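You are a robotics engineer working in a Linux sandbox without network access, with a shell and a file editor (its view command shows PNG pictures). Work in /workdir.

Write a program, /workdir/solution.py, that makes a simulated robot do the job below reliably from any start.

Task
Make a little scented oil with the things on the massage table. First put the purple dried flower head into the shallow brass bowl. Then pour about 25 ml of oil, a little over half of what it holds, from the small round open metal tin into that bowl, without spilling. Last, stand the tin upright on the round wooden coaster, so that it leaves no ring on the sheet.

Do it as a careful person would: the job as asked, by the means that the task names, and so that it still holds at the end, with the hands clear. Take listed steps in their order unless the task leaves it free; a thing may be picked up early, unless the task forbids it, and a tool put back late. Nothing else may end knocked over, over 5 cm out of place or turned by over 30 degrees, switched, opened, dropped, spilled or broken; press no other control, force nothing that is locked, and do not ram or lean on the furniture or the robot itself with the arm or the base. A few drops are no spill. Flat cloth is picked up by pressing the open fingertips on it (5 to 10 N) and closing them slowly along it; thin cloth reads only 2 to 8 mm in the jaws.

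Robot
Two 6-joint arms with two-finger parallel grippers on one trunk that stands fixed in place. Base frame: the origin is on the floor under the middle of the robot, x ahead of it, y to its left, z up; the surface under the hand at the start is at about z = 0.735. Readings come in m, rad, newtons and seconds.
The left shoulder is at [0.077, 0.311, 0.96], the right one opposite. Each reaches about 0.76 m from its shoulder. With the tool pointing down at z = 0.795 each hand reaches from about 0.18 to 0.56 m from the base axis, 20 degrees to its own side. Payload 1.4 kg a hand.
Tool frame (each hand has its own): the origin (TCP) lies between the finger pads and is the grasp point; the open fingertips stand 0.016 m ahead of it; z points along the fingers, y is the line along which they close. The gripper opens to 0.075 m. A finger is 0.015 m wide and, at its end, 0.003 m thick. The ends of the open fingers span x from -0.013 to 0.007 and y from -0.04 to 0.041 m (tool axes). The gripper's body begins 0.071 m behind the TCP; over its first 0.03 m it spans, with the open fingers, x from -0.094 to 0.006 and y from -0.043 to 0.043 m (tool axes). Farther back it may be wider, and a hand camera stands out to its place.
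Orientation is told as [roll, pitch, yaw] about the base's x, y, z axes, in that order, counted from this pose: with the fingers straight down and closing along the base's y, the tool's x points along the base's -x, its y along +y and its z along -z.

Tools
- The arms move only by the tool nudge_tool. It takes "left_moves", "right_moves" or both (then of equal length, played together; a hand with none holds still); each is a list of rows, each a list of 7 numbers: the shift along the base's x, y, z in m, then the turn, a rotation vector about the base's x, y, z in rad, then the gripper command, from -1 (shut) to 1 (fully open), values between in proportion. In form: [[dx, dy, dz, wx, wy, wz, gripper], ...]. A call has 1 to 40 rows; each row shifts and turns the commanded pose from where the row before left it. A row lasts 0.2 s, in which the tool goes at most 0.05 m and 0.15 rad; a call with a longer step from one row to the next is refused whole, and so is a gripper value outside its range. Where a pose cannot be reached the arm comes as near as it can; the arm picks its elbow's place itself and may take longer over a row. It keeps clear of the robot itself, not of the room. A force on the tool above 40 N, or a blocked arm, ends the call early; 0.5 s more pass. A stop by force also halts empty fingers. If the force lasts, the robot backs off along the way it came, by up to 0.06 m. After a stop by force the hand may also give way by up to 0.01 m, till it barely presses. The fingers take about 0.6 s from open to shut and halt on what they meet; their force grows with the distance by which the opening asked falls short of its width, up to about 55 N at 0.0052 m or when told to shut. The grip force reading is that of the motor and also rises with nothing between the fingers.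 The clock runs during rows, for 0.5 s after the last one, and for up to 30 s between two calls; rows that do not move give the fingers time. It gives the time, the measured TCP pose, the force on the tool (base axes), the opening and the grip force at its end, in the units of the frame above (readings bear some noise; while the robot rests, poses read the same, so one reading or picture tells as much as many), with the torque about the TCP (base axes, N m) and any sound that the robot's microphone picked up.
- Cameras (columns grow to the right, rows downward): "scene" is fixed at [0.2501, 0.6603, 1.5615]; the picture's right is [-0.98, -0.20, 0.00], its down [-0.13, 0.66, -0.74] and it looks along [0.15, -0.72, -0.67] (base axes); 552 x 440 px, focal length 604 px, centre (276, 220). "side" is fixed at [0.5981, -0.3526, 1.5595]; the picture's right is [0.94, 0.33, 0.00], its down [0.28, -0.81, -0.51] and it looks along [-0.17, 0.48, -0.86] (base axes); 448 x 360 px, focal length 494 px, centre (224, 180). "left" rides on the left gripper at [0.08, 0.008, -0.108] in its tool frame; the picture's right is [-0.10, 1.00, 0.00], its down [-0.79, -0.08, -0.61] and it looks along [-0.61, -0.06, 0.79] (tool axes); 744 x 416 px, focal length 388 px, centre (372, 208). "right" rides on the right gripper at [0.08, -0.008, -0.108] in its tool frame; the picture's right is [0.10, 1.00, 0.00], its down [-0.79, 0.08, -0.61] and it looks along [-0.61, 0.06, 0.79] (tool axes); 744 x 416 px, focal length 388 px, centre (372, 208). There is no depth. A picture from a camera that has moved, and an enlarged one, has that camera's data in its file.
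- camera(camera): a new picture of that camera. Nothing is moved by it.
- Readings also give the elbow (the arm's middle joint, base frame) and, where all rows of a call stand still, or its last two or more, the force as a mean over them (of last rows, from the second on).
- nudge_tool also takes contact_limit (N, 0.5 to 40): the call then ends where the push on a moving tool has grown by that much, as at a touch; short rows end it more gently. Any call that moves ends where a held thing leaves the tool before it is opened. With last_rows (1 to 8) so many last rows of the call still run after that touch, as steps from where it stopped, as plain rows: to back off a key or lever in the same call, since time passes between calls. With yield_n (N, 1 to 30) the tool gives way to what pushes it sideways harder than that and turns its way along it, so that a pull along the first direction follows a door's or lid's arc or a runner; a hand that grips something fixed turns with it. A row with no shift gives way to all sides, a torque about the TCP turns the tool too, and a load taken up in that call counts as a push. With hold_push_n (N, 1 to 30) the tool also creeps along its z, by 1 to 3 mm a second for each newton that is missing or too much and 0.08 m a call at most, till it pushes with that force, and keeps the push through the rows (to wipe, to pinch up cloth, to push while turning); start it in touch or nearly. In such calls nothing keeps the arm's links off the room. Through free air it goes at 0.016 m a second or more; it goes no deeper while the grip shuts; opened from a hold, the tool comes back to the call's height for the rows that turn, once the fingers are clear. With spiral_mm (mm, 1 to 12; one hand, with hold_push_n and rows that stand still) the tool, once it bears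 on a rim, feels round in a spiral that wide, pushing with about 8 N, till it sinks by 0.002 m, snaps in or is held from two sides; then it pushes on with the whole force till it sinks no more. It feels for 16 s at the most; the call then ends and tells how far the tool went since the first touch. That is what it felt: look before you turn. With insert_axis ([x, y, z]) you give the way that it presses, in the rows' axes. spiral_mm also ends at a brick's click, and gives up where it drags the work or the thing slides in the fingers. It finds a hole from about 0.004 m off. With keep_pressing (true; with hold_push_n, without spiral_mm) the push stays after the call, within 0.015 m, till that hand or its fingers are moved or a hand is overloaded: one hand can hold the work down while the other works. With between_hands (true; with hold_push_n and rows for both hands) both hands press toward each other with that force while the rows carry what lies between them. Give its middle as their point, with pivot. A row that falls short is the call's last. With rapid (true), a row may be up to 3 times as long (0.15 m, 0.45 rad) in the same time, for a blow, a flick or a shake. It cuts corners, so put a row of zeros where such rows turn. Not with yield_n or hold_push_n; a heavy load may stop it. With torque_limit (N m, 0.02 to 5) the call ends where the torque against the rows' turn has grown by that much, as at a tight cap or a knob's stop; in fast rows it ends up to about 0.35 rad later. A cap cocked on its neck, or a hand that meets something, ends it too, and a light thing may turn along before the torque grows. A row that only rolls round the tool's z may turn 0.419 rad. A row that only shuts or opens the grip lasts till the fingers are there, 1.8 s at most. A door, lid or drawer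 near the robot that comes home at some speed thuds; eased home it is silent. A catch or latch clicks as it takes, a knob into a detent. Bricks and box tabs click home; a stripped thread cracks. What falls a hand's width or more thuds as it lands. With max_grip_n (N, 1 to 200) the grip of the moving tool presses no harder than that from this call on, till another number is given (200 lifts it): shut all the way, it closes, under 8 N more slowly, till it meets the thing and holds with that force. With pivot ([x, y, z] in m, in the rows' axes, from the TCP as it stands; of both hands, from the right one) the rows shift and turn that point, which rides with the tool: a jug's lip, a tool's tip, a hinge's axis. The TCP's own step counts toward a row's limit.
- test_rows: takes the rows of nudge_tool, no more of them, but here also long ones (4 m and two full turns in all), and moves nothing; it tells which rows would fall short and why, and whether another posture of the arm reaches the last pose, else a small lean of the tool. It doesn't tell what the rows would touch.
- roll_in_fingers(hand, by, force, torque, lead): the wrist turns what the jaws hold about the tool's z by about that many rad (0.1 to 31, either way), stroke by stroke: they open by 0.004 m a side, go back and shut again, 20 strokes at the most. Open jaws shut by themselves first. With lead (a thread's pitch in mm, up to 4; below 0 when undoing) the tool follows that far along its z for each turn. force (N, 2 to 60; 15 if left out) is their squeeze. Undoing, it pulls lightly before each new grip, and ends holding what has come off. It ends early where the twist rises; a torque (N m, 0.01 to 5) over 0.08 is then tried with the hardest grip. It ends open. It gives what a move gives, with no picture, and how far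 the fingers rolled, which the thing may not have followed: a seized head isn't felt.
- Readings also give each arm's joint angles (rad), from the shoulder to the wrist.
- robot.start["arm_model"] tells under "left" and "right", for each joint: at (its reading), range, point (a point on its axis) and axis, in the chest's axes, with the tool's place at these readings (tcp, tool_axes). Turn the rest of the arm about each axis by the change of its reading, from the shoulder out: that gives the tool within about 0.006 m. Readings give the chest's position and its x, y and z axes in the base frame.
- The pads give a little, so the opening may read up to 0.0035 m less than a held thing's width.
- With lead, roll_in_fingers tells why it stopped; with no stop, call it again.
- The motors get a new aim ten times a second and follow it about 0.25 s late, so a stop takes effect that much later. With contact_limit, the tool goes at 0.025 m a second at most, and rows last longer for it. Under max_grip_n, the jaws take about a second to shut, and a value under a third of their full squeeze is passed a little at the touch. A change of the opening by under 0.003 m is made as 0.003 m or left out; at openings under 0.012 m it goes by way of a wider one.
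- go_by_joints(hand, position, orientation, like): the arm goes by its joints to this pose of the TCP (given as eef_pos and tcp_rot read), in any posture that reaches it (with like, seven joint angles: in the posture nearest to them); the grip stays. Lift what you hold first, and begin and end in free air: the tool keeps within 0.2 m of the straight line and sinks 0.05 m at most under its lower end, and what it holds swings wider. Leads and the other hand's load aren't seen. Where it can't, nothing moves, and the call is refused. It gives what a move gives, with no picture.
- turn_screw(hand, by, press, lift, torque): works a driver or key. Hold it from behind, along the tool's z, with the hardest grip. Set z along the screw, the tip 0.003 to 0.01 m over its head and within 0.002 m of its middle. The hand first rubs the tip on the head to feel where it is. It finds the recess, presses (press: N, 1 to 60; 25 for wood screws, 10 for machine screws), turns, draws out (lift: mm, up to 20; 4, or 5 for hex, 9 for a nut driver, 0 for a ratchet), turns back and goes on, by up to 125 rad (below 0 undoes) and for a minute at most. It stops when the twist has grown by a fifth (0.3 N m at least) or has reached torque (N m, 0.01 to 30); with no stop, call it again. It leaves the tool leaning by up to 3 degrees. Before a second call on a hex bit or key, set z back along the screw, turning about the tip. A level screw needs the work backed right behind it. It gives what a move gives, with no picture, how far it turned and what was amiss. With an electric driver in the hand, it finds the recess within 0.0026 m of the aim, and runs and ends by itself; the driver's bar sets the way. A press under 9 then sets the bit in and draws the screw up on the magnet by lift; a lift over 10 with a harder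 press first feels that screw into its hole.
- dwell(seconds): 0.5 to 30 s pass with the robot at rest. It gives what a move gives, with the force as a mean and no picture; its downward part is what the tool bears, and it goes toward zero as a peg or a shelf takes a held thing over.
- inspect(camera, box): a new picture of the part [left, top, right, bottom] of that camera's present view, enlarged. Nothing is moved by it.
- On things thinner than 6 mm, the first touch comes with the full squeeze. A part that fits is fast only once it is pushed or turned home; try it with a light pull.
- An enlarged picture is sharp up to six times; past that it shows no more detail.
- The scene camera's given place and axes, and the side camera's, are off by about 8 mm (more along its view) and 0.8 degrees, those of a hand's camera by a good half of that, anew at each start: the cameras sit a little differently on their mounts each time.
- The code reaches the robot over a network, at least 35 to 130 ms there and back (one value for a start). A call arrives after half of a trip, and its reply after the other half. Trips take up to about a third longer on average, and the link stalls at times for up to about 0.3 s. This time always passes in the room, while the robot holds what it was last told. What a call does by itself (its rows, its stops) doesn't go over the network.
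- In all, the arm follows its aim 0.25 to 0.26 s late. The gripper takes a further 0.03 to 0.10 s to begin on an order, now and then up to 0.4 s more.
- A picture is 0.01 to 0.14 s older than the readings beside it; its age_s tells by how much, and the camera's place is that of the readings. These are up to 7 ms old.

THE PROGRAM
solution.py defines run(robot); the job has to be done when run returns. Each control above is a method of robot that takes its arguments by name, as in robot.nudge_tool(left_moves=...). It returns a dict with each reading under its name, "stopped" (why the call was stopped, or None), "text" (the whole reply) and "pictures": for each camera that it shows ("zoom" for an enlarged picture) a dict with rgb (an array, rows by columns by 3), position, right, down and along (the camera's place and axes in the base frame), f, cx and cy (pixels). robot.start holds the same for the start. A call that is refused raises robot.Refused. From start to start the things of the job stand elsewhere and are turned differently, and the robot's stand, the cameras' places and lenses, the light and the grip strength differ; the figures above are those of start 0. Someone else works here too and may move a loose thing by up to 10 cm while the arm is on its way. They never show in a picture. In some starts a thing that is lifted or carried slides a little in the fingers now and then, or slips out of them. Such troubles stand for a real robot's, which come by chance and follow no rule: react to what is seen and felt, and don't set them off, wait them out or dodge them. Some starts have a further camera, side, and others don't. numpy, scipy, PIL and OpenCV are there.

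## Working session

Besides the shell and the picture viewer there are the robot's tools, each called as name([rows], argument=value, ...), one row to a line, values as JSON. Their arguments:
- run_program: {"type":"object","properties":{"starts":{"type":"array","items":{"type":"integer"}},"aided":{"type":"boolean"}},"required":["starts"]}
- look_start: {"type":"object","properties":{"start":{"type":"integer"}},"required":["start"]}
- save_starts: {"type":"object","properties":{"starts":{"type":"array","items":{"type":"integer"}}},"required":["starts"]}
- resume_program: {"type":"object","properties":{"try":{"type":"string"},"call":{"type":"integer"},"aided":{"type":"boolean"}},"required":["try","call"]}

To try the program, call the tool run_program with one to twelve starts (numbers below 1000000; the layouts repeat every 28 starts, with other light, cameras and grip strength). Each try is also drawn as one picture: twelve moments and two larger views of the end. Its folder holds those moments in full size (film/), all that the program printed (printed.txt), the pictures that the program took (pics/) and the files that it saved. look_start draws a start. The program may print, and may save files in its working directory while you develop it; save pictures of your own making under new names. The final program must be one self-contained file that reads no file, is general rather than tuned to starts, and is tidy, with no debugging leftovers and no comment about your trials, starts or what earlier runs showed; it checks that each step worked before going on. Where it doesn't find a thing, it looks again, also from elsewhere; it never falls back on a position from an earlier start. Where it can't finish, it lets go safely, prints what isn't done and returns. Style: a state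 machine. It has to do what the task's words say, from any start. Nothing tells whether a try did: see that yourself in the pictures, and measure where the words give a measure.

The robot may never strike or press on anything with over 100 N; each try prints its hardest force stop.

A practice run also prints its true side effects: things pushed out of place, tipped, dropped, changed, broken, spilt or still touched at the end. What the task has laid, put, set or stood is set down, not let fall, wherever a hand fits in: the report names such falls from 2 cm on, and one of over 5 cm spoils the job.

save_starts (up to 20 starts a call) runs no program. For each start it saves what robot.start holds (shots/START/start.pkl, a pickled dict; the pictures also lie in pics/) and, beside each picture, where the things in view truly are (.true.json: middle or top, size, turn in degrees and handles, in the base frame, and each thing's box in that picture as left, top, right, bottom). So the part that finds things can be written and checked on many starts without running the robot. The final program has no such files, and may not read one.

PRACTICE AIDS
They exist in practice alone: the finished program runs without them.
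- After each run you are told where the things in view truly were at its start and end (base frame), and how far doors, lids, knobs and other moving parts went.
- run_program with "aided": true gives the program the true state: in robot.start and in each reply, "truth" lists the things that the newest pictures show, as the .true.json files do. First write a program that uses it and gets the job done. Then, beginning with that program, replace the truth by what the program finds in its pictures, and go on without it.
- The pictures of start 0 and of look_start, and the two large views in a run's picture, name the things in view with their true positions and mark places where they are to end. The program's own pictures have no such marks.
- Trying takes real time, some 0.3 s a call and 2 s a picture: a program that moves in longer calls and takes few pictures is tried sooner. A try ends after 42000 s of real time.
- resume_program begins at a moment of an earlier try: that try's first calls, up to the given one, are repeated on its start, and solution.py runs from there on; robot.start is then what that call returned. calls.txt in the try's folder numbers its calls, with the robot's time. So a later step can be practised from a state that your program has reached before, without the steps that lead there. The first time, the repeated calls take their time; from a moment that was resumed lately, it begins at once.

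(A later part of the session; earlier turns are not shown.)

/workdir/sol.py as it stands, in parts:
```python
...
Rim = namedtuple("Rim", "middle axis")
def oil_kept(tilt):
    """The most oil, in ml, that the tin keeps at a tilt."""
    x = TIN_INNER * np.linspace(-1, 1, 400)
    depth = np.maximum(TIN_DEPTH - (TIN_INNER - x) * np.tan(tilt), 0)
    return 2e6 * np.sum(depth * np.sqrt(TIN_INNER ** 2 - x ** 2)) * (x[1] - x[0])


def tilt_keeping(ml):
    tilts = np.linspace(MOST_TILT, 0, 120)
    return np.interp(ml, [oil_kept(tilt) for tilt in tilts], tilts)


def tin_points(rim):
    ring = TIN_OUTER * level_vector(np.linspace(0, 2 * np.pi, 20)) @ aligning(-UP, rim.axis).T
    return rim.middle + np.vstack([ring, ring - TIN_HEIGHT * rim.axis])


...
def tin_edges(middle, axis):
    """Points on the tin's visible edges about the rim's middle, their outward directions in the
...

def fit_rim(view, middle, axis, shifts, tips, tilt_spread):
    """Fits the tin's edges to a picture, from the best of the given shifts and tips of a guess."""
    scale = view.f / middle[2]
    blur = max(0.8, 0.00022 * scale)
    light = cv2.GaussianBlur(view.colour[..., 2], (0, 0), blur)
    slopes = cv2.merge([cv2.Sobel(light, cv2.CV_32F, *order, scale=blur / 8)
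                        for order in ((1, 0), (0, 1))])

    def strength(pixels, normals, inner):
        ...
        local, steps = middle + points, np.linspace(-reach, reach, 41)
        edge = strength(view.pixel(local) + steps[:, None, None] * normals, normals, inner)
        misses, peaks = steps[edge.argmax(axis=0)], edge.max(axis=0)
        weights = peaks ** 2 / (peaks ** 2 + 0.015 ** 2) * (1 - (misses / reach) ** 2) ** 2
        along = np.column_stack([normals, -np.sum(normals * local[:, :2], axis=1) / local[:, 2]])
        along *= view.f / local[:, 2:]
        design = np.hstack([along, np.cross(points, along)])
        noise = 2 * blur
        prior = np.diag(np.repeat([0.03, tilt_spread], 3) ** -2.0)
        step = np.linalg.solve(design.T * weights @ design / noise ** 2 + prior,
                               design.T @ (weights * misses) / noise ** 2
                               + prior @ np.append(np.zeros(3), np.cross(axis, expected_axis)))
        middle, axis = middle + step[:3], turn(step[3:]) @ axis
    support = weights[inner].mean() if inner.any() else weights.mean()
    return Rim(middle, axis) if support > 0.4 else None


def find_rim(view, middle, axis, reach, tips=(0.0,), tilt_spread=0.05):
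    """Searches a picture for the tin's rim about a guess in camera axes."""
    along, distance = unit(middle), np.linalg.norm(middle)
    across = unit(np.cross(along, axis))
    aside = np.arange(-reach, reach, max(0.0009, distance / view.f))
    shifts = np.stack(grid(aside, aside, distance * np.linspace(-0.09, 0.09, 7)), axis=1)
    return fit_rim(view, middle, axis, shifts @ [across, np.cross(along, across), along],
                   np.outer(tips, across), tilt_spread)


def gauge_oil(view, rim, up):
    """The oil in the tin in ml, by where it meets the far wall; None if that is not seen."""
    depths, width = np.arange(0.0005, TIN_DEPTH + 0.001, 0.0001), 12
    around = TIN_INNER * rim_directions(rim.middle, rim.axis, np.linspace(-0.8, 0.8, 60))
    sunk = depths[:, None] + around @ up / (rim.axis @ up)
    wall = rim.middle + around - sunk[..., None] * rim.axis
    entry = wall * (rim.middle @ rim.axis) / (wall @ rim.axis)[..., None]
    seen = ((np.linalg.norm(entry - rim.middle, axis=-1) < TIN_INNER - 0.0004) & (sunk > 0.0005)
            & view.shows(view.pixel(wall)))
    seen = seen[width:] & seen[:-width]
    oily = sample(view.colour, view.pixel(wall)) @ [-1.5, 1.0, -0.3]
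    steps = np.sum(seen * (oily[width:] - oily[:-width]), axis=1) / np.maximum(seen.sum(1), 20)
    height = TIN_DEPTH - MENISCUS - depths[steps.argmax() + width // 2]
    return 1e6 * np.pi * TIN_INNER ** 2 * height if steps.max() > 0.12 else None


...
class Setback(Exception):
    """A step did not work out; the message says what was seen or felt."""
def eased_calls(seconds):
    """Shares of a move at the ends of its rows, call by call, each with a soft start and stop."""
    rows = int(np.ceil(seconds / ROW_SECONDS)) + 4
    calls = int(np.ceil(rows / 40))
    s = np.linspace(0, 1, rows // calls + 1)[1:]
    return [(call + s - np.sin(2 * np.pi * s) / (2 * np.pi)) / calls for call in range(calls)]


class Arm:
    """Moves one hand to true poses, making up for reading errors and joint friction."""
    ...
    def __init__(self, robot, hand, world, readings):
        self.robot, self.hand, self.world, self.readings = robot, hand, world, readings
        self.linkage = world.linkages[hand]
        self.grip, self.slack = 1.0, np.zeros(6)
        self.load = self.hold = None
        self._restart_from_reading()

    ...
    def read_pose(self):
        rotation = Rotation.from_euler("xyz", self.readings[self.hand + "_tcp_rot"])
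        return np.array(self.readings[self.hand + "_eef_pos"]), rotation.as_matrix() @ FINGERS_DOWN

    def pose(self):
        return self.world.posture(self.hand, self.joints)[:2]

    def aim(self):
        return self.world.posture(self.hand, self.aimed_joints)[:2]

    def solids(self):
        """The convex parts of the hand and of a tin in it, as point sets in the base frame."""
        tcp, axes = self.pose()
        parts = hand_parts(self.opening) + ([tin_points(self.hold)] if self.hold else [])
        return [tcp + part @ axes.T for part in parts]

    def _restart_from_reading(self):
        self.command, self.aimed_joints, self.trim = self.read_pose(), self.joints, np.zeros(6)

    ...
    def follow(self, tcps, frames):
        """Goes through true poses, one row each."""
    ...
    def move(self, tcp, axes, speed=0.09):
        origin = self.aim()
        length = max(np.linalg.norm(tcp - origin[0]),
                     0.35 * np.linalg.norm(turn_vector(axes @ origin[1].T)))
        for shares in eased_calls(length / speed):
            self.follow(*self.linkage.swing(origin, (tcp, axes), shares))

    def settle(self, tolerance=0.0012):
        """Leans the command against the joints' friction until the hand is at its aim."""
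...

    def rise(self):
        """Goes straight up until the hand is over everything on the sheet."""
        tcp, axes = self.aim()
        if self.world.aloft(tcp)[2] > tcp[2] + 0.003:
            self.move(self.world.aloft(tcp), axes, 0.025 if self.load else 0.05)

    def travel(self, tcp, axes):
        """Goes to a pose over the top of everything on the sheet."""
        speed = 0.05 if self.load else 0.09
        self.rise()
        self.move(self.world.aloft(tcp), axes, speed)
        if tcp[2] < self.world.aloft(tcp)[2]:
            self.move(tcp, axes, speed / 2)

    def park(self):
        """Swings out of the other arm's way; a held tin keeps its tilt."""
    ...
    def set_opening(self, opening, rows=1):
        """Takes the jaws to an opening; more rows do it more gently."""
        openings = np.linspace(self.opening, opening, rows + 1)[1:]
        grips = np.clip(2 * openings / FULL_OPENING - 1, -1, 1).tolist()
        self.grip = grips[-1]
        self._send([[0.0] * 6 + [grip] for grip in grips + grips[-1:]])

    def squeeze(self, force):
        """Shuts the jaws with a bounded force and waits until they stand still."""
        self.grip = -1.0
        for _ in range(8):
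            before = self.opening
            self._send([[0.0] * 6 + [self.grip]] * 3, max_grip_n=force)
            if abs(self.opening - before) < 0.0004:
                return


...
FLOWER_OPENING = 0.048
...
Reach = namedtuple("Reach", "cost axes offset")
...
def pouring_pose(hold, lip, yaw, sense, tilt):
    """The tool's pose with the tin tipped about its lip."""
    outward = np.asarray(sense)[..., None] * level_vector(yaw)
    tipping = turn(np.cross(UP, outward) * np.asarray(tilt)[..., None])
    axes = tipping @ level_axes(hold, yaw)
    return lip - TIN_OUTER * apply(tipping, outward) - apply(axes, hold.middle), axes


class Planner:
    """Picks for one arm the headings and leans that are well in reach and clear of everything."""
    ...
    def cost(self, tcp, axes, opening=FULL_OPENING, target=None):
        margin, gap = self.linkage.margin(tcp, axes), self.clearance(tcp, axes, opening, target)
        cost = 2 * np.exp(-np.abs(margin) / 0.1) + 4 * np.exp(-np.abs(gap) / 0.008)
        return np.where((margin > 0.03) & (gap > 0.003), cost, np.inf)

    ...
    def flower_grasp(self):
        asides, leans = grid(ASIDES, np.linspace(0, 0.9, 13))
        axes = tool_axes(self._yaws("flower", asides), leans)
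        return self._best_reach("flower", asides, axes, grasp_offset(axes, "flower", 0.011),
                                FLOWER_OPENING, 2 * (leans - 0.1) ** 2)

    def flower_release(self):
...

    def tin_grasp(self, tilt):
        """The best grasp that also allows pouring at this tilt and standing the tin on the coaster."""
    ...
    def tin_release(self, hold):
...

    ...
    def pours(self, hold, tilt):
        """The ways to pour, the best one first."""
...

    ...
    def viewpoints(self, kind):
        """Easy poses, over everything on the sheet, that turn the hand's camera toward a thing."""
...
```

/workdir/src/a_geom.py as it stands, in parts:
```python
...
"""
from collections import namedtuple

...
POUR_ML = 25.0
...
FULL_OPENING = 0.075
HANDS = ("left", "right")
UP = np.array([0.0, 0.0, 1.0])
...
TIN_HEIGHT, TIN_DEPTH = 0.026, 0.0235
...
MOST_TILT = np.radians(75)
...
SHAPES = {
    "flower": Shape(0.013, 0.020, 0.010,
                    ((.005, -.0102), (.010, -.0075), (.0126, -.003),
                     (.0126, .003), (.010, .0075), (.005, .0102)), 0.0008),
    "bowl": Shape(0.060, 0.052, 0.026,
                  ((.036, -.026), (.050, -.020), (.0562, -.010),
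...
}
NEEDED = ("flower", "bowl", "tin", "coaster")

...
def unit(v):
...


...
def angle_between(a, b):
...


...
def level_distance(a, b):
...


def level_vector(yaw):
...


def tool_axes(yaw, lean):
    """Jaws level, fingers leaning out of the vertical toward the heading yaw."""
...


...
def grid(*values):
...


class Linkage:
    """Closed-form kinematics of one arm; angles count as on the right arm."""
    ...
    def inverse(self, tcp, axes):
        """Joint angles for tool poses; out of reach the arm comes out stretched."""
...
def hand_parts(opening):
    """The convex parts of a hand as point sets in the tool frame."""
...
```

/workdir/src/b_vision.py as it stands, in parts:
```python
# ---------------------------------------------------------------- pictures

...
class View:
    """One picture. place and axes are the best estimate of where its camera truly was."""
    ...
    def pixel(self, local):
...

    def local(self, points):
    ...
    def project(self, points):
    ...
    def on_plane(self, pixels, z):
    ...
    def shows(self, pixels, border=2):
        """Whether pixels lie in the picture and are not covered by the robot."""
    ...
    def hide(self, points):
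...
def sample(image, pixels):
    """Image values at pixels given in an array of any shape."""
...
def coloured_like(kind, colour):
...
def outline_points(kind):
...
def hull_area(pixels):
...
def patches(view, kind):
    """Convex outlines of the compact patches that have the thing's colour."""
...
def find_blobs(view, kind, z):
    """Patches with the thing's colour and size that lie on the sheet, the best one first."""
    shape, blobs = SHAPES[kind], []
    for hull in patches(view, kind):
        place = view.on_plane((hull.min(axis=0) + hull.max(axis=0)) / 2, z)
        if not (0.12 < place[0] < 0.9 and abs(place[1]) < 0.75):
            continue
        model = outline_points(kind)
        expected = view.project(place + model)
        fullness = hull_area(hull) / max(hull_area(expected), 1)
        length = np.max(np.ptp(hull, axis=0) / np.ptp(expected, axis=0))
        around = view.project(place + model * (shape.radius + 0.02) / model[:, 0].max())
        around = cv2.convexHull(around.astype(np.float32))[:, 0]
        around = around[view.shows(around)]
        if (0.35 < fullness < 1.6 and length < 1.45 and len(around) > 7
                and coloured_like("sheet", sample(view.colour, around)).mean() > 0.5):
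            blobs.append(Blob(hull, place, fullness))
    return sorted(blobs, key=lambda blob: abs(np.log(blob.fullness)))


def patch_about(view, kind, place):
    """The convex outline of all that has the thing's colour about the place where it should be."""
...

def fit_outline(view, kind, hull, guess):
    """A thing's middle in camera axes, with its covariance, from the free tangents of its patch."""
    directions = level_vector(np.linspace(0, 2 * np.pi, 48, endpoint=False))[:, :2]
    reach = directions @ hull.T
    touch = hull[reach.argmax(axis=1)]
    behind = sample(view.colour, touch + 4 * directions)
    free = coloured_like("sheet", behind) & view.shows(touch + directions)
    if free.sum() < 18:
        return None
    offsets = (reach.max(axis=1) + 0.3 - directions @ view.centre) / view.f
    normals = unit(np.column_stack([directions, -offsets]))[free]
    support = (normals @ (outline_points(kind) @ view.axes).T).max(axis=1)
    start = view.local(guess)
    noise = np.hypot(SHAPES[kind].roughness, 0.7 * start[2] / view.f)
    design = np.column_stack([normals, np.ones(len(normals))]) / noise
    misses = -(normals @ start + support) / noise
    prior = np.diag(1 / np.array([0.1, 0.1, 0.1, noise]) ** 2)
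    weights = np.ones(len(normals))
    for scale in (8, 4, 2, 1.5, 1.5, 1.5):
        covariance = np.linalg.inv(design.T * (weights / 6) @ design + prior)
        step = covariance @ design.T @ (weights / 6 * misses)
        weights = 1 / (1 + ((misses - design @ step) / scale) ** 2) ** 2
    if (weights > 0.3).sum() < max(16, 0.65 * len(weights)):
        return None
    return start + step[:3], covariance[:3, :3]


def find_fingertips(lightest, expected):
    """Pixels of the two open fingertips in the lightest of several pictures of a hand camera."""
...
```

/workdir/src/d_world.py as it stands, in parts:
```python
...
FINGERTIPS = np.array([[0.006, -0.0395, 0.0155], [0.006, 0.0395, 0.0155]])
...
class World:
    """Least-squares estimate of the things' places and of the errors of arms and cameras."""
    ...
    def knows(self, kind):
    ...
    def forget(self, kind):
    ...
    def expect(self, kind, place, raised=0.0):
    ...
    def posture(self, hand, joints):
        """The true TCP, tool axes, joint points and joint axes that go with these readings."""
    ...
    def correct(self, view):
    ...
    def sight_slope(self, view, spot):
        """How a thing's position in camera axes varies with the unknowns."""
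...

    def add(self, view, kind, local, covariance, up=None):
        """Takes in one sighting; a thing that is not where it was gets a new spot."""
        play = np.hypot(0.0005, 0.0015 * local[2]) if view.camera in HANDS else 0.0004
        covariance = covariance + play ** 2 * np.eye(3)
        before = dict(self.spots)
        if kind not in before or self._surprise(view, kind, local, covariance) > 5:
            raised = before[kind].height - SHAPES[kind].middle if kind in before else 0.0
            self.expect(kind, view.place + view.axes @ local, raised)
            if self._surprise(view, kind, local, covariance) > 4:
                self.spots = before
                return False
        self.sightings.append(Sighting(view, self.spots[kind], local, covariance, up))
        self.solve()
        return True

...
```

```bash
cd /workdir && cat > src/g_eyes.py <<'E'
# ---------------------------------------------------------------- looking

class Eyes:
    """Takes pictures and feeds what they show into the estimate of the world."""

    def __init__(self, robot, world, arms):
        self.robot, self.world, self.arms = robot, world, arms
        self.fixed = [camera for camera in robot.start["pictures"] if camera not in HANDS]
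        self.lightest, self.templates, self.visited, self.oil_readings = {}, {}, [], []
        for camera in HANDS + tuple(self.fixed):
            self.look(camera, robot.start["pictures"].get(camera))

    def look(self, camera, picture=None):
        """A new view; its set "seen" names the things that it has measured."""
        view = self._view(camera, picture or self.robot.camera(camera=camera)["pictures"][camera])
        if camera in HANDS and self.arms[camera].opening > FULL_OPENING - 0.001:
            self._note_open_hand(view)
        held = [arm.load for arm in self.arms.values()]
        view.seen = {kind for kind in NEEDED if kind not in held and self._sight(view, kind)}
        stones = find_blobs(view, "stone", self.world.sheet_z + SHAPES["stone"].middle)
        self.world.stones += [stone.place for stone in stones[:1]]
        return view

    def _view(self, camera, picture):
        view = View(camera, picture, self.arms[camera].joints if camera in HANDS else None)
        self.world.correct(view)
        for hand in [camera] if camera in HANDS else HANDS:
            for solid in self.arms[hand].solids(with_links=hand != camera):
                view.hide(solid)
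        return view

    def _enlarge(self, view, local):
        """An enlarged view of a tin that lies at this place in camera axes."""
        middle, reach = view.pixel(local), 0.046 * view.f * np.linalg.norm(local) / local[2] ** 2
        box = np.clip([middle - reach, middle + reach], 0, view.size).astype(int)
        reply = self.robot.inspect(camera=view.camera, box=box.ravel().tolist())
        return self._view(view.camera, reply["pictures"]["zoom"])

    def _note_open_hand(self, view):
        """Keeps how the camera sits on the hand, and finds the fingertips, which tell that better."""
        hand, (tcp, axes) = view.camera, self.arms[view.camera].read_pose()
        self.templates[hand] = view, (view.read_place - tcp) @ axes, axes.T @ view.read_axes
        self.lightest[hand] = np.maximum(self.lightest.get(hand, -9), view.colour[..., 2])
        nominal = (tcp + FINGERTIPS @ axes.T - view.read_place) @ view.read_axes
        tips = find_fingertips(self.lightest[hand], view.pixel(nominal))
        if tips is not None:
            self.world.fingertips[hand] = nominal, (tips - view.centre) / view.f

    def _sight(self, view, kind):
        """Measures a thing where it should be or, if it is not there, where it shows instead."""
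        world = self.world
        blobs = find_blobs(view, kind, world.sheet_z + SHAPES[kind].middle)
        if world.knows(kind):
            place = world.place(kind)
            if self._measure(view, kind, patch_about(view, kind, place), place):
                return True
            blobs = [blob for blob in blobs if level_distance(blob.place, place) < 0.14]
        return any(self._measure(view, kind, blob.hull, blob.place) for blob in blobs[:3])

    def _measure(self, view, kind, hull, guess):
        if hull is None:
            return False
        if kind == "tin":
            return self._measure_tin(view, guess)
        fitted = fit_outline(view, kind, hull, guess)
        return fitted is not None and self.world.add(view, kind, *fitted)

    def _measure_tin(self, view, guess):
        middle, up = view.local(guess + TIN_HEIGHT / 2 * UP), UP @ view.axes
        if view.shows(view.pixel(middle + tin_edges(middle, up)[0])).mean() < 0.7:
            return False
        view = self._enlarge(view, middle)
        rim = find_rim(view, Rim(middle, up), 0.012)
        if rim is None or angle_between(rim.axis, up) > 0.12:
            return False
        covariance = 0.0003 ** 2 * np.eye(3) + 0.008 ** 2 * np.outer(rim.middle, rim.middle)
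        if not self.world.add(view, "tin", rim.middle - TIN_HEIGHT / 2 * rim.axis, covariance, rim.axis):
            return False
        ml = gauge_oil(view, rim, rim.axis)
        if ml is not None:
            self.oil_readings.append(ml)
        return True

    def held_tin(self, view):
        """Measures how the tin now sits in the jaws, and gives its oil if the camera can see that."""
        arm = self.arms[view.camera]
        tcp, axes = arm.pose()
        guess = Rim(view.local(tcp + axes @ arm.hold.middle), axes @ arm.hold.axis @ view.axes)
        view = self._enlarge(view, guess.middle)
        view.hidden[:] = 0
        rim = (find_rim(view, guess, 0.006, np.linspace(-0.15, 0.15, 7))
               or find_rim(view, guess, 0.014, np.linspace(-0.42, 0.42, 13)))
        if rim is None:
            return None
        arm.hold = Rim((view.place + view.axes @ rim.middle - tcp) @ axes, view.axes @ rim.axis @ axes)
        return gauge_oil(view, rim, UP @ view.axes)

    def flower_near(self, view, place, distance):
        """Whether the view shows the flower about this place, as in the jaws or in the bowl."""
        whole = hull_area(view.project(place + outline_points("flower")))
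        return any(hull_area(hull) > 0.2 * whole
                   and level_distance(view.on_plane(hull.mean(axis=0), place[2]), place) < distance
                   for hull in patches(view, "flower"))

    def study(self, arm, kind, count):
        """Looks at a thing from the new viewpoints that tell the most."""
        seen = False
        for _ in range(count):
            arm.travel(*self._best_viewpoint(arm, kind))
            seen |= kind in self.look(arm.hand).seen
        if not seen:
            self.world.forget(kind)
            raise Setback(f"the {kind} does not show where it was expected")

    def _best_viewpoint(self, arm, kind):
        world, (template, mount_place, mount_axes) = self.world, self.templates[arm.hand]
        view, options = copy.copy(template), []
        tcps, frames = arm.planner.viewpoints(kind)
        for i in np.random.default_rng(len(self.visited)).permutation(len(tcps))[:150]:
            view.read_place, view.read_axes = tcps[i] + frames[i] @ mount_place, frames[i] @ mount_axes
            view.joints = arm.linkage.inverse(tcps[i], frames[i])
            world.correct(view)
            shown = [name for name in world.spots if view.shows(
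                view.project(world.place(name) + 1.3 * outline_points(name)), border=15).all()]
            gain = world.worth_of(view, shown) + 100 * (kind in shown)
            gain -= sum(10 for place in self.visited if np.linalg.norm(place - view.place) < 0.03)
            options.append((gain, i, view.place))
        if not options:
            raise Setback(f"the {arm.hand} hand cannot get a view of the {kind}")
        _, best, place = max(options)
        self.visited.append(place)
        return tcps[best], frames[best]

    def search(self, kinds):
        """Looks from more and more places until all these things are found."""
        places = self._search_places()
        while not all(map(self.world.knows, kinds)):
            cameras = next(places, None)
            if cameras is None:
                missing = [kind for kind in kinds if not self.world.knows(kind)]
                raise Setback("no camera shows the " + " or the ".join(missing))
            for camera in cameras:
                self.look(camera)

    def _search_places(self):
        yield self.fixed
        for arm in self.arms.values():
            arm.park()
        yield self.fixed
        for arm in self.arms.values():
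            if arm.hold:
                continue
            for radius, lean, swing in ((.26, 0, .0), (.26, 0, .6), (.36, .2, .5), (.36, .2, -.2)):
                yaw = swing * arm.linkage.mirror
                arm.travel(arm.linkage.base + radius * level_vector(yaw), tool_axes(yaw, lean))
                yield [arm.hand]
            arm.park()


E
cat > src/h_job.py <<'E'
# ---------------------------------------------------------------- the job

class Job:
    """The state machine: each state does one step, checks it and returns the next state."""

    MOST_SETBACKS = 14
    ML_TOLERANCE = 2.0

    def __init__(self, robot):
        self.robot = robot
        self.world = World({hand: Linkage(hand, robot.start) for hand in HANDS},
                           set(robot.start["pictures"]).union(HANDS))
        readings = dict(robot.start)
        self.arms = {hand: Arm(robot, hand, self.world, readings) for hand in HANDS}
        self.eyes = Eyes(robot, self.world, self.arms)
        self.arm, self.taken_from = self.arms["right"], None
        self.flower_released = self.flower_done = self.tin_released = self.tin_done = False
        self.first_ml = self.tin_ml = None
        self.extra_tilt = self.last_tilt = 0.0

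    @property
    def poured_ml(self):
        return 0.0 if self.first_ml is None else self.first_ml - self.tin_ml

    @property
    def oil_done(self):
        return self.poured_ml > POUR_ML - self.ML_TOLERANCE

    def run(self):
        state, setbacks = self.take_stock, 0
        while state:
            try:
                state = state()
            except (Setback, self.robot.Refused) as trouble:
                print(f"{state.__name__}: {trouble}")
                setbacks += 1
                state = (self.take_stock if setbacks < self.MOST_SETBACKS
                         else self.withdraw if setbacks < self.MOST_SETBACKS + 3 else None)
        self.report()

    def report(self):
        steps = {"flower in the bowl": self.flower_done, "oil poured": self.oil_done,
                 "tin on the coaster": self.tin_done}
        undone = [step for step, done in steps.items() if not done]
        print("Not done: " + ", ".join(undone) if undone else "Done",
              f"(about {self.poured_ml:.0f} ml poured)")

    # ------------------------------------------------------------ states

    def take_stock(self):
        """Gets the hand clear, finds what is still needed and chooses the step to go on with."""
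        arm = self.arm
        if arm.load and not arm.grips(arm.load):
            arm.load = arm.hold = None
        if not arm.load and arm.grip < 0:
            arm.set_opening(min(FULL_OPENING, max(FLOWER_OPENING, arm.opening + 0.02)), 3)
        arm.rise()
        if not arm.load:
            arm.set_opening(FULL_OPENING)
        if self.flower_released:
            return self.check_flower
        self.eyes.search([kind for kind in NEEDED if kind != arm.load
                          and not (kind == "flower" and self.flower_done)])
        if not self.flower_done:
            return self.put_flower if arm.load else self.pick_flower
        if not arm.load:
            return self.check_tin if self.tin_released else self.pick_tin
        return self.stand_tin if self.oil_done else self.pour

    def pick_flower(self):
        arm = self._choose_arm("flower", lambda plan: plan.flower_grasp().cost + plan.flower_release().cost)
        self.eyes.study(arm, "flower", 3)
        grasp = arm.planner.flower_grasp()
        self._come_down("flower", grasp, (0.06, 0.025))
        arm.set_opening(FLOWER_OPENING)
        self._come_down("flower", grasp, (0.006, 0.0))
        self._take("flower", (4,))
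        if not self.eyes.flower_near(self.eyes.look(arm.hand), arm.pose()[0] - 0.01 * UP, 0.03):
            arm.move(*self.taken_from, 0.04)
            arm.load = None
            raise Setback("the flower does not show in the jaws")
        return self.put_flower

    def put_flower(self):
        self._come_down("bowl", self.arm.planner.flower_release(), (0.13, 0.07, 0.04, 0.006, 0.0))
        self.arm.let_go(self.arm.opening + 0.016)
        self.flower_released = True
        return self.take_stock

    def check_flower(self):
        for _ in range(3):
            self.eyes.search(["bowl"])
            view = self.eyes.look(self.arm.hand)
            if self.eyes.flower_near(view, self.world.place("bowl") - 0.012 * UP, 0.042):
                self.flower_released, self.flower_done = False, True
                self.world.forget("flower")
                return self.take_stock
            release = self.arm.planner.flower_release()
            self.arm.travel(self.world.place("bowl") + release.offset + 0.13 * UP, release.axes)
        self.flower_released = False
        raise Setback("the flower does not show in the bowl")

    def pick_tin(self):
        arm = self._choose_arm("tin", lambda plan: plan.tin_grasp(self._pouring_tilt()).cost)
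        self.eyes.study(arm, "coaster", 2)
        self.eyes.study(arm, "tin", 3)
        if not self.eyes.oil_readings:
            raise Setback("the oil's level does not show in the tin")
        self.tin_ml = np.median(self.eyes.oil_readings)
        self._come_down("tin", arm.planner.tin_grasp(self._pouring_tilt()), (0.06, 0.03, 0.006, 0.0))
        self.tin_released = False
        self._take("tin", (6, 20))
        return self.take_stock

    def pour(self):
        arm, tilt = self.arm, self._pouring_tilt()
        way = arm.planner.pour_from(arm.aim(), arm.hold, tilt)
        if way is None:
            raise Setback("there is no way to pour into the bowl where it stands")
        if self.first_ml is None:
            self.first_ml = self.tin_ml
        tcp, axes = pouring_pose(arm.hold, arm.planner.lip(), way.yaw, way.sense, 0)
        self._come_down("bowl", Reach(0, axes, tcp - self.world.place("bowl")), (0.06, 0.0))
        self._tip(way, tilt)
        self.robot.dwell(seconds=3)
        self._note_oil(self.eyes.held_tin(self.eyes.look(arm.hand)))
        if not self.oil_done:
            raise Setback(f"only {self.poured_ml:.0f} ml have left the tin")
        return self.stand_tin

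    def stand_tin(self):
        arm = self.arm
        self._come_down("coaster", arm.planner.tin_release(arm.hold), (0.06, 0.03))
        self._come_down("coaster", arm.planner.tin_release(arm.hold), (0.02, 0.007))
        arm.touch_down(0.007)
        self.world.expect("tin", self.world.place("coaster"), SHAPES["coaster"].height)
        arm.let_go(FULL_OPENING)
        self.tin_released = True
        return self.take_stock

    def check_tin(self):
        self.eyes.oil_readings.clear()
        self.eyes.study(self.arm, "tin", 2)
        self.tin_released = False
        if self.eyes.oil_readings:
            self._note_oil(np.median(self.eyes.oil_readings))
        offset = level_distance(self.world.place("tin"), self.world.place("coaster"))
        if offset > 0.012:
            raise Setback(f"the tin stands {1000 * offset:.0f} mm off the coaster's middle")
        if not self.oil_done:
            raise Setback(f"only {self.poured_ml:.0f} ml have left the tin")
        self.tin_done = True
        return self.withdraw

    def withdraw(self):
        """Sets down what is still held, where it was taken from, and takes the hand away."""
        if self.arm.load:
            tcp, axes = self.taken_from
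            self.arm.travel(tcp + 0.007 * UP, axes)
            self.arm.touch_down(0.007)
            self.arm.let_go(FULL_OPENING)
        self.arm.park()

    # ------------------------------------------------------------ parts of states

    def _choose_arm(self, kind, cost):
        costs = {arm: cost(arm.planner) for arm in self.arms.values()}
        best, other = sorted(costs, key=costs.get)
        if not np.isfinite(costs[best]):
            self.world.spots.clear()
            raise Setback(f"neither arm reaches all that the {kind} needs")
        self.arm = best
        other.park()
        return best

    def _come_down(self, kind, reach, heights):
        """Comes down on a thing by stages, checking at each that it is still there."""
        if not np.isfinite(reach.cost):
            raise Setback(f"the {kind} is out of the {self.arm.hand} hand's reach")
        arm, planned = self.arm, self.world.place(kind)
        for height in heights:
            tcp = self.world.place(kind) + reach.offset + height * UP
            if level_distance(tcp, arm.aim()[0]) > 0.02 or height > 0.05:
                arm.travel(tcp, reach.axes)
            else:
                arm.move(tcp, reach.axes, 0.025)
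                arm.settle()
            self._watch(kind, planned)

    def _watch(self, kind, planned):
        """Checks that the hand still has its load and that the thing it works at has stayed."""
        arm = self.arm
        if arm.load and not arm.grips(arm.load):
            raise Setback(f"the jaws no longer hold the {arm.load}")
        view = self.eyes.look(arm.hand)
        if arm.hold:
            self.eyes.held_tin(view)
        if kind not in view.seen and is_missing(view, kind, self.world.place(kind)):
            self.world.forget(kind)
            raise Setback(f"the {kind} does not show where it was")
        if level_distance(self.world.place(kind), planned) > 0.012:
            raise Setback(f"the {kind} is not where it was")

    def _take(self, kind, forces):
        arm = self.arm
        for force in forces:
            arm.squeeze(force)
        if not arm.grips(kind):
            raise Setback(f"the jaws shut to {1000 * arm.opening:.0f} mm, which is not the {kind}")
        tcp, axes = self.taken_from = arm.pose()
        if kind == "tin":
            arm.hold = Rim((self.world.place(kind) + TIN_HEIGHT / 2 * UP - tcp) @ axes, UP @ axes)
        arm.load = kind
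        self.world.forget(kind)
        arm.rise()
        if arm.hold:
            self.eyes.held_tin(self.eyes.look(arm.hand))

    def _pouring_tilt(self):
        full = self.first_ml or np.median(self.eyes.oil_readings or [1.6 * POUR_ML])
        return min(tilt_keeping(full - POUR_ML) + self.extra_tilt, MOST_TILT)

    def _tip(self, way, last_tilt):
        """Tips the tin by stages, watching the bowl and the grip, and always rights it again."""
        arm, planned, tilt = self.arm, self.world.place("bowl"), 0.0

        def turn_to(goal, rate):
            for shares in eased_calls(abs(goal - tilt) / rate):
                arm.follow(*pouring_pose(arm.hold, lip, way.yaw, way.sense, tilt + shares * (goal - tilt)))
            return goal

        lip = arm.planner.lip()
        try:
            for stage in np.linspace(tilt_keeping(self.tin_ml), last_tilt, 4):
                tilt = turn_to(stage - 0.05, 0.06)
                self._watch("bowl", planned)
            tilt = turn_to(last_tilt, 0.06)
            arm.settle()
            self.robot.dwell(seconds=6)
            self._watch("bowl", planned)
        finally:
            self.tin_ml, self.last_tilt = min(self.tin_ml, oil_kept(tilt - self.extra_tilt)), tilt
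            turn_to(0.0, 0.2)

    def _note_oil(self, ml):
        """Takes a measure of the oil that is left; it also tells how the last tilt fell short."""
        if ml is not None:
            self.tin_ml = ml
            self.extra_tilt = np.clip(self.last_tilt - tilt_keeping(ml), -0.1, 0.25)


def run(robot):
    Job(robot).run()
E
python3 - <<'E'
s=open('src/a_geom.py').read()
s=s.replace("from collections import namedtuple","import copy\nfrom collections import namedtuple")
s=s.replace('NEEDED = ("flower", "bowl", "tin", "coaster")','NEEDED = ("bowl", "coaster", "tin", "flower")')
open('src/a_geom.py','w').write(s)

s=open('src/c_tin.py').read()
a=s.index('def find_rim');b=s.index('def gauge_oil')
s=s[:a]+'''def find_rim(view, guess, reach, tips=(0.0,)):
    """Searches a picture for the tin's rim within reach of a guess in camera axes."""
    along, distance = unit(guess.middle), np.linalg.norm(guess.middle)
    across = unit(np.cross(along, guess.axis))
    aside = np.arange(-reach, reach, max(0.0009, distance / view.f))
    shifts = np.stack(grid(aside, aside, distance * np.linspace(-0.06, 0.06, 5)), axis=1)
    return fit_rim(view, *guess, shifts @ [across, np.cross(along, across), along],
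                   np.outer(tips, across))


'''+s[b:]
s=s.replace("def fit_rim(view, middle, axis, shifts, tips, tilt_spread):","def fit_rim(view, middle, axis, shifts, tips):").replace("[0.03, tilt_spread]","[0.03, 0.1]")
open('src/c_tin.py','w').write(s)

s=open('src/b_vision.py').read()
s=s.replace('''        place = view.on_plane((hull.min(axis=0) + hull.max(axis=0)) / 2, z)
        if not (0.12 < place[0] < 0.9 and abs(place[1]) < 0.75):
            continue
        model = outline_points(kind)
''','''        place = view.on_plane((hull.min(axis=0) + hull.max(axis=0)) / 2, z + rise) - rise * UP
        if not (0.12 < place[0] < 0.9 and abs(place[1]) < 0.75):
            continue
''')
s=s.replace('''    shape, blobs = SHAPES[kind], []
''','''    shape, model, blobs = SHAPES[kind], outline_points(kind), []
    rise = model[:, 2].mean()
''')
s=s.replace('''def fit_outline(''','''def is_missing(view, kind, place):
    """Whether bare sheet shows over much of the place where a thing should be."""
    model = outline_points(kind)
    pixels = view.project(place + model.mean(axis=0) + np.multiply.outer((0.4, 0.6, 0.8), model - model.mean(axis=0)))
    colour = sample(view.colour, pixels)[view.shows(pixels)]
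    bare = coloured_like("sheet", colour) & ~coloured_like(kind, colour)
    return len(bare) > 0.6 * len(model) and bare.mean() > 0.5


def fit_outline(''')
open('src/b_vision.py','w').write(s)

s=open('src/d_world.py').read()
s=s.replace('''    def add(self''','''    def worth_of(self, view, kinds):
        """How much sightings of these things in this view would tell."""
        if not kinds:
            return 0.0
        slope = np.vstack([self.sight_slope(view, self.spots[kind])[:2]
                           / (0.0005 + 0.003 * np.linalg.norm(self.place(kind) - view.place))
                           for kind in kinds])
        return np.linalg.slogdet(np.eye(len(slope)) + slope @ self.covariance @ slope.T)[1]

    def add(self''')
open('src/d_world.py','w').write(s)

s=open('src/e_arm.py').read()
s=s.replace("        self.linkage = world.linkages[hand]\n","        self.linkage, self.planner = world.linkages[hand], Planner(world, hand)\n")
a=s.index('    def solids(');b=s.index('    def _restart_from')
s=s[:a]+'''    def solids(self, with_links):
        """The convex parts of the hand and of a tin in it, as point sets in the base frame."""
        tcp, axes, joints, _ = self.world.posture(self.hand, self.joints)
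        parts = hand_parts(self.opening)[:None if with_links else 2]
        parts += [tin_points(self.hold)] if self.hold else []
        corners = np.stack(grid(*[(-0.045, 0.045)] * 3), axis=1)
        links = [np.vstack([a + corners, b + corners]) for a, b in zip(joints, joints[1:])]
        return [tcp + part @ axes.T for part in parts] + links * with_links

    def grips(self, kind):
        narrowest, widest = {"flower": (0.012, 0.034), "tin": (0.053, 0.064)}[kind]
        return narrowest < self.opening < widest

'''+s[b:]
s=s.replace('''    def rise(self):''','''    def touch_down(self, gap):
        """Lowers the load over the gap that is left, and on in small steps while it still sinks."""
        tcp, axes = self.aim()
        self.move(tcp - (gap - 0.002) * UP, axes, 0.01)
        self.settle()
        for extra in np.arange(0.0, 0.012, 0.0015):
            self.follow([tcp - (gap + extra) * UP], [axes])
            if self.pose()[0][2] - self.aim()[0][2] > 0.002:
                return
        raise Setback(f"the {self.load} met nothing to stand on")

    def rise(self):''')
s=s.replace('''    def squeeze(self''','''    def let_go(self, opening):
        self.load = self.hold = None
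        self.set_opening(opening, 4)

    def squeeze(self''')
open('src/e_arm.py','w').write(s)
E
mv src/e_arm.py src/f_arm.py; mv src/f_plan.py src/e_plan.py
cat > dev.py <<'E'


# ======== DEV
import pickle,time,traceback
NAMES={'dried flower head':'flower','singing bowl':'bowl','empty balm tin':'tin','wooden coaster':'coaster','howlite stone':'stone'}
class Spy:
    def __init__(s,r): s.r=r;s.start=r.start;s.Refused=r.Refused;s.T={};s.t=0;s.n=0;s.note(r.start)
    def note(s,x): s.T.update({NAMES[t['name']]:t for t in x.get('truth',[]) if t['name'] in NAMES});s.t=x.get('time',s.t)
    def __getattr__(s,n):
        def f(**k):
            s.n+=1;x=getattr(s.r,n)(**k);s.note(x)
            odd={k:v for k,v in x.items() if k not in s.start and 'mean force' not in k and 'allow a turn' not in k}
            if odd or x.get('stopped'): P('   ODD',odd,x.get('stopped'))
            return x
        return f
def run(robot):
    global P
    np.set_printoptions(precision=1,suppress=True,linewidth=250)
    R=Spy(robot);out=open('dev.txt','w');P=lambda *a:print(f'{R.n:3} {R.t:5.0f}',*a,file=out,flush=True);X=lambda k:np.array(R.T[k]['centre'])
    def wrap(cls,name,after=None,before=None):
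        f=getattr(cls,name);f=getattr(f,'orig',f)
        def g(self,*a,**k):
            if before: before(self,*a)
            try: r=f(self,*a,**k)
            except Setback as e:
                if before: P('SETBACK',name,e)
                raise
            if after: after(self,r,*a)
            return r
        g.__name__=name;g.orig=f;setattr(cls,name,g)
    for n in 'take_stock pick_flower put_flower check_flower pick_tin pour stand_tin check_tin withdraw'.split(): wrap(Job,n,before=lambda s,n=n:P('==',n))
    def looked(e,v,*a):
        W=e.world;s=' '.join(f"{k[0] if k not in v.seen else k[0].upper()}{((W.place(k)-X(k))*1e3 if k in R.T else W.place(k)*1e3)[:2]}" for k in NEEDED if W.knows(k))
        P('look',v.camera,s,f'z{(W.sheet_z-.735)*1e3:.1f}',(e.arms[v.camera].pose()[0]*1e3).round() if v.camera in HANDS else '',np.array(e.oil_readings[-1:]) if 'tin' in v.seen else '')
    wrap(Eyes,'look',looked)
    def held(e,ml,v,*a):
        arm=e.arms[v.camera];p,A=arm.pose();h=arm.hold;c=p+A@(h.middle-.013*h.axis)
        P('   hold',h.middle*1e3,np.degrees([np.arctan2(-h.axis[0],-h.axis[2]),h.axis[1]]),'tilt',round(np.degrees(angle_between(A@h.axis,UP)),1),'ml',ml and round(ml,1),(R.T['tin']['tilt'],(c-X('tin'))*1e3) if R.T else '',arm.opening,arm.readings[arm.hand+'_grip_force'])
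    wrap(Eyes,'held_tin',held)
    wrap(Arm,'squeeze',lambda a,r,f:P('   squeeze',f,a.opening,a.readings[a.hand+'_grip_force']))
    wrap(Arm,'touch_down',lambda a,r,g:P('   down',a.pose()[0]*1e3,a.aim()[0]*1e3,a.readings[a.hand+'_contact_force']))
    job=Job(R)
    try:
        EXPERIMENT(job,R) if 'EXPERIMENT' in globals() else job.run()
    except Exception: P(traceback.format_exc());print(traceback.format_exc()[-600:])
    W=job.world
    for h in HANDS: P(h,'feet',W.state[W.feet[h]]*1e3,'off',W.state[W.offsets[h]]*1e3,'mount',W.state[W.mounts[h]]*1e3)
    P('ml',job.first_ml,job.tin_ml,np.degrees(job.last_tilt),np.degrees(job.extra_tilt))
E
cat > exp1.py <<'E'
def EXPERIMENT(job,R):
    job.flower_done=True;job._pouring_tilt=lambda:np.radians(58)
    job.take_stock();job.pick_tin();arm=job.arm;W=job.world;e=job.eyes
    way=arm.planner.pours(arm.hold,np.radians(58))[0];P(way);lip=arm.planner.lip()
    def tip(lip,deg,dw=6):
        t=np.radians(deg)
        for sh in eased_calls(t/.1): arm.follow(*pouring_pose(arm.hold,lip,way.yaw,way.sense,sh*t))
        arm.settle();R.dwell(seconds=dw);e.held_tin(e.look(arm.hand))
        for sh in eased_calls(t/.2): arm.follow(*pouring_pose(arm.hold,lip,way.yaw,way.sense,t-sh*t))
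        R.dwell(seconds=3);P('AFTER',deg);e.held_tin(e.look(arm.hand))
    arm.travel(*pouring_pose(arm.hold,lip,way.yaw,way.sense,0));e.held_tin(e.look(arm.hand))
    first=abs(W.place('bowl')[1])<.05
    for d in ((30,38,46) if first else ()): tip(lip,d)
    l2=lip+[0,-.14,0];arm.travel(*pouring_pose(arm.hold,l2,way.yaw,way.sense,0))
    for d in ((52,58,64) if first else (45,)): tip(l2,d)
    job.withdraw()
E
sh mk.sh; cat sol.py dev.py exp1.py > solution.py; python3 -c "import solution"
```

```text
(no output)
```

run_program(starts=[4,7], aided=true)

```text
start 4: the program ran to its end; ended at 296 s after 138 calls; force stops 0; side effects: spilled 6 ml or g; something was spilt; picture: runs/007_start4/film.png
truly, at the start (base frame, m): dried flower head middle [0.359, 0.226, 0.745], turned 51.0 degrees; singing bowl middle [0.383, -0.017, 0.761], turned 162.0 degrees; empty balm tin middle [0.356, -0.191, 0.748], turned -146.0 degrees; wooden coaster middle [0.489, -0.225, 0.744], turned 61.0 degrees; howlite stone middle [0.479, 0.15, 0.746], turned 0.0 degrees
truly, at the end (base frame, m): dried flower head middle [0.359, 0.226, 0.745], turned 51.0 degrees; singing bowl middle [0.383, -0.017, 0.761], turned 162.0 degrees; empty balm tin middle [0.355, -0.192, 0.748], turned -159.0 degrees; wooden coaster middle [0.489, -0.225, 0.744], turned 61.0 degrees; neck pillow middle [0.31, 0.76, 0.841]

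start 7: the program ran to its end; ended at 140 s after 78 calls; force stops 1, the hardest at 62 N; side effects: spilled 21 ml or g; something was spilt; picture: runs/007_start7/film.png
truly, at the start (base frame, m): dried flower head middle [0.496, -0.009, 0.745], turned -41.0 degrees; singing bowl middle [0.368, -0.132, 0.761], turned -141.0 degrees; empty balm tin middle [0.507, -0.441, 0.748], turned -128.0 degrees; wooden coaster middle [0.567, -0.236, 0.744], turned 72.0 degrees; knee bolster middle [0.5, 0.7, 0.85]; neck pillow middle [0.31, 0.76, 0.841]; howlite stone middle [0.54, 0.091, 0.746], turned 0.0 degrees
truly, at the end (base frame, m): dried flower head middle [0.496, -0.009, 0.745], turned -41.0 degrees; singing bowl middle [0.368, -0.132, 0.761], turned -141.0 degrees; empty balm tin middle [0.514, -0.44, 0.748], turned -126.0 degrees; wooden coaster middle [0.567, -0.236, 0.744], turned 72.0 degrees; neck pillow middle [0.31, 0.76, 0.841]; knee bolster middle [0.5, 0.7, 0.85]; cradle clamp lever middle [0.432, -0.8, 0.653], turned to 0.0 degrees (shut 0.0, open 80.0); arm sling middle [0.56, -0.806, 0.51], turned to 0.0 degrees (shut -14.0, open 14.0)
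truly, parts that move: arm sling turns from -14 (shut) to 14 (open) degrees: 0 at the start, 0 to 0 on the way, 0 at the end; cradle clamp lever turns from 0 (shut) to 80 (open) degrees: 0 at the start, 0 to 0 on the way, 0 at the end
y", line 976, in let_go
    self.set_opening(opening, 4)
    ~~~~~~~~~~~~~~~~^^^^^^^^^^^^
  File "solution.py", line 972, in set_opening
    self._send([[0.0] * 6 + [grip] for grip in grips + grips[-1:]])
    ~~~~~~~~~~^^^^^^^^^^^^^^^^^^^^^^^^^^^^^^^^^^^^^^^^^^^^^^^^^^^^^
  File "solution.py", line 899, in _send
    raise Setback(f"the {self.hand} arm stopped: {reply['stopped'] or short[0]}")
<run_path>.Setback: the right arm stopped: stopped in row 1 (right hand): the force on the tool passed its limit at 62 N (the readings are from after the stop); the commanded pose is now the measured one
```

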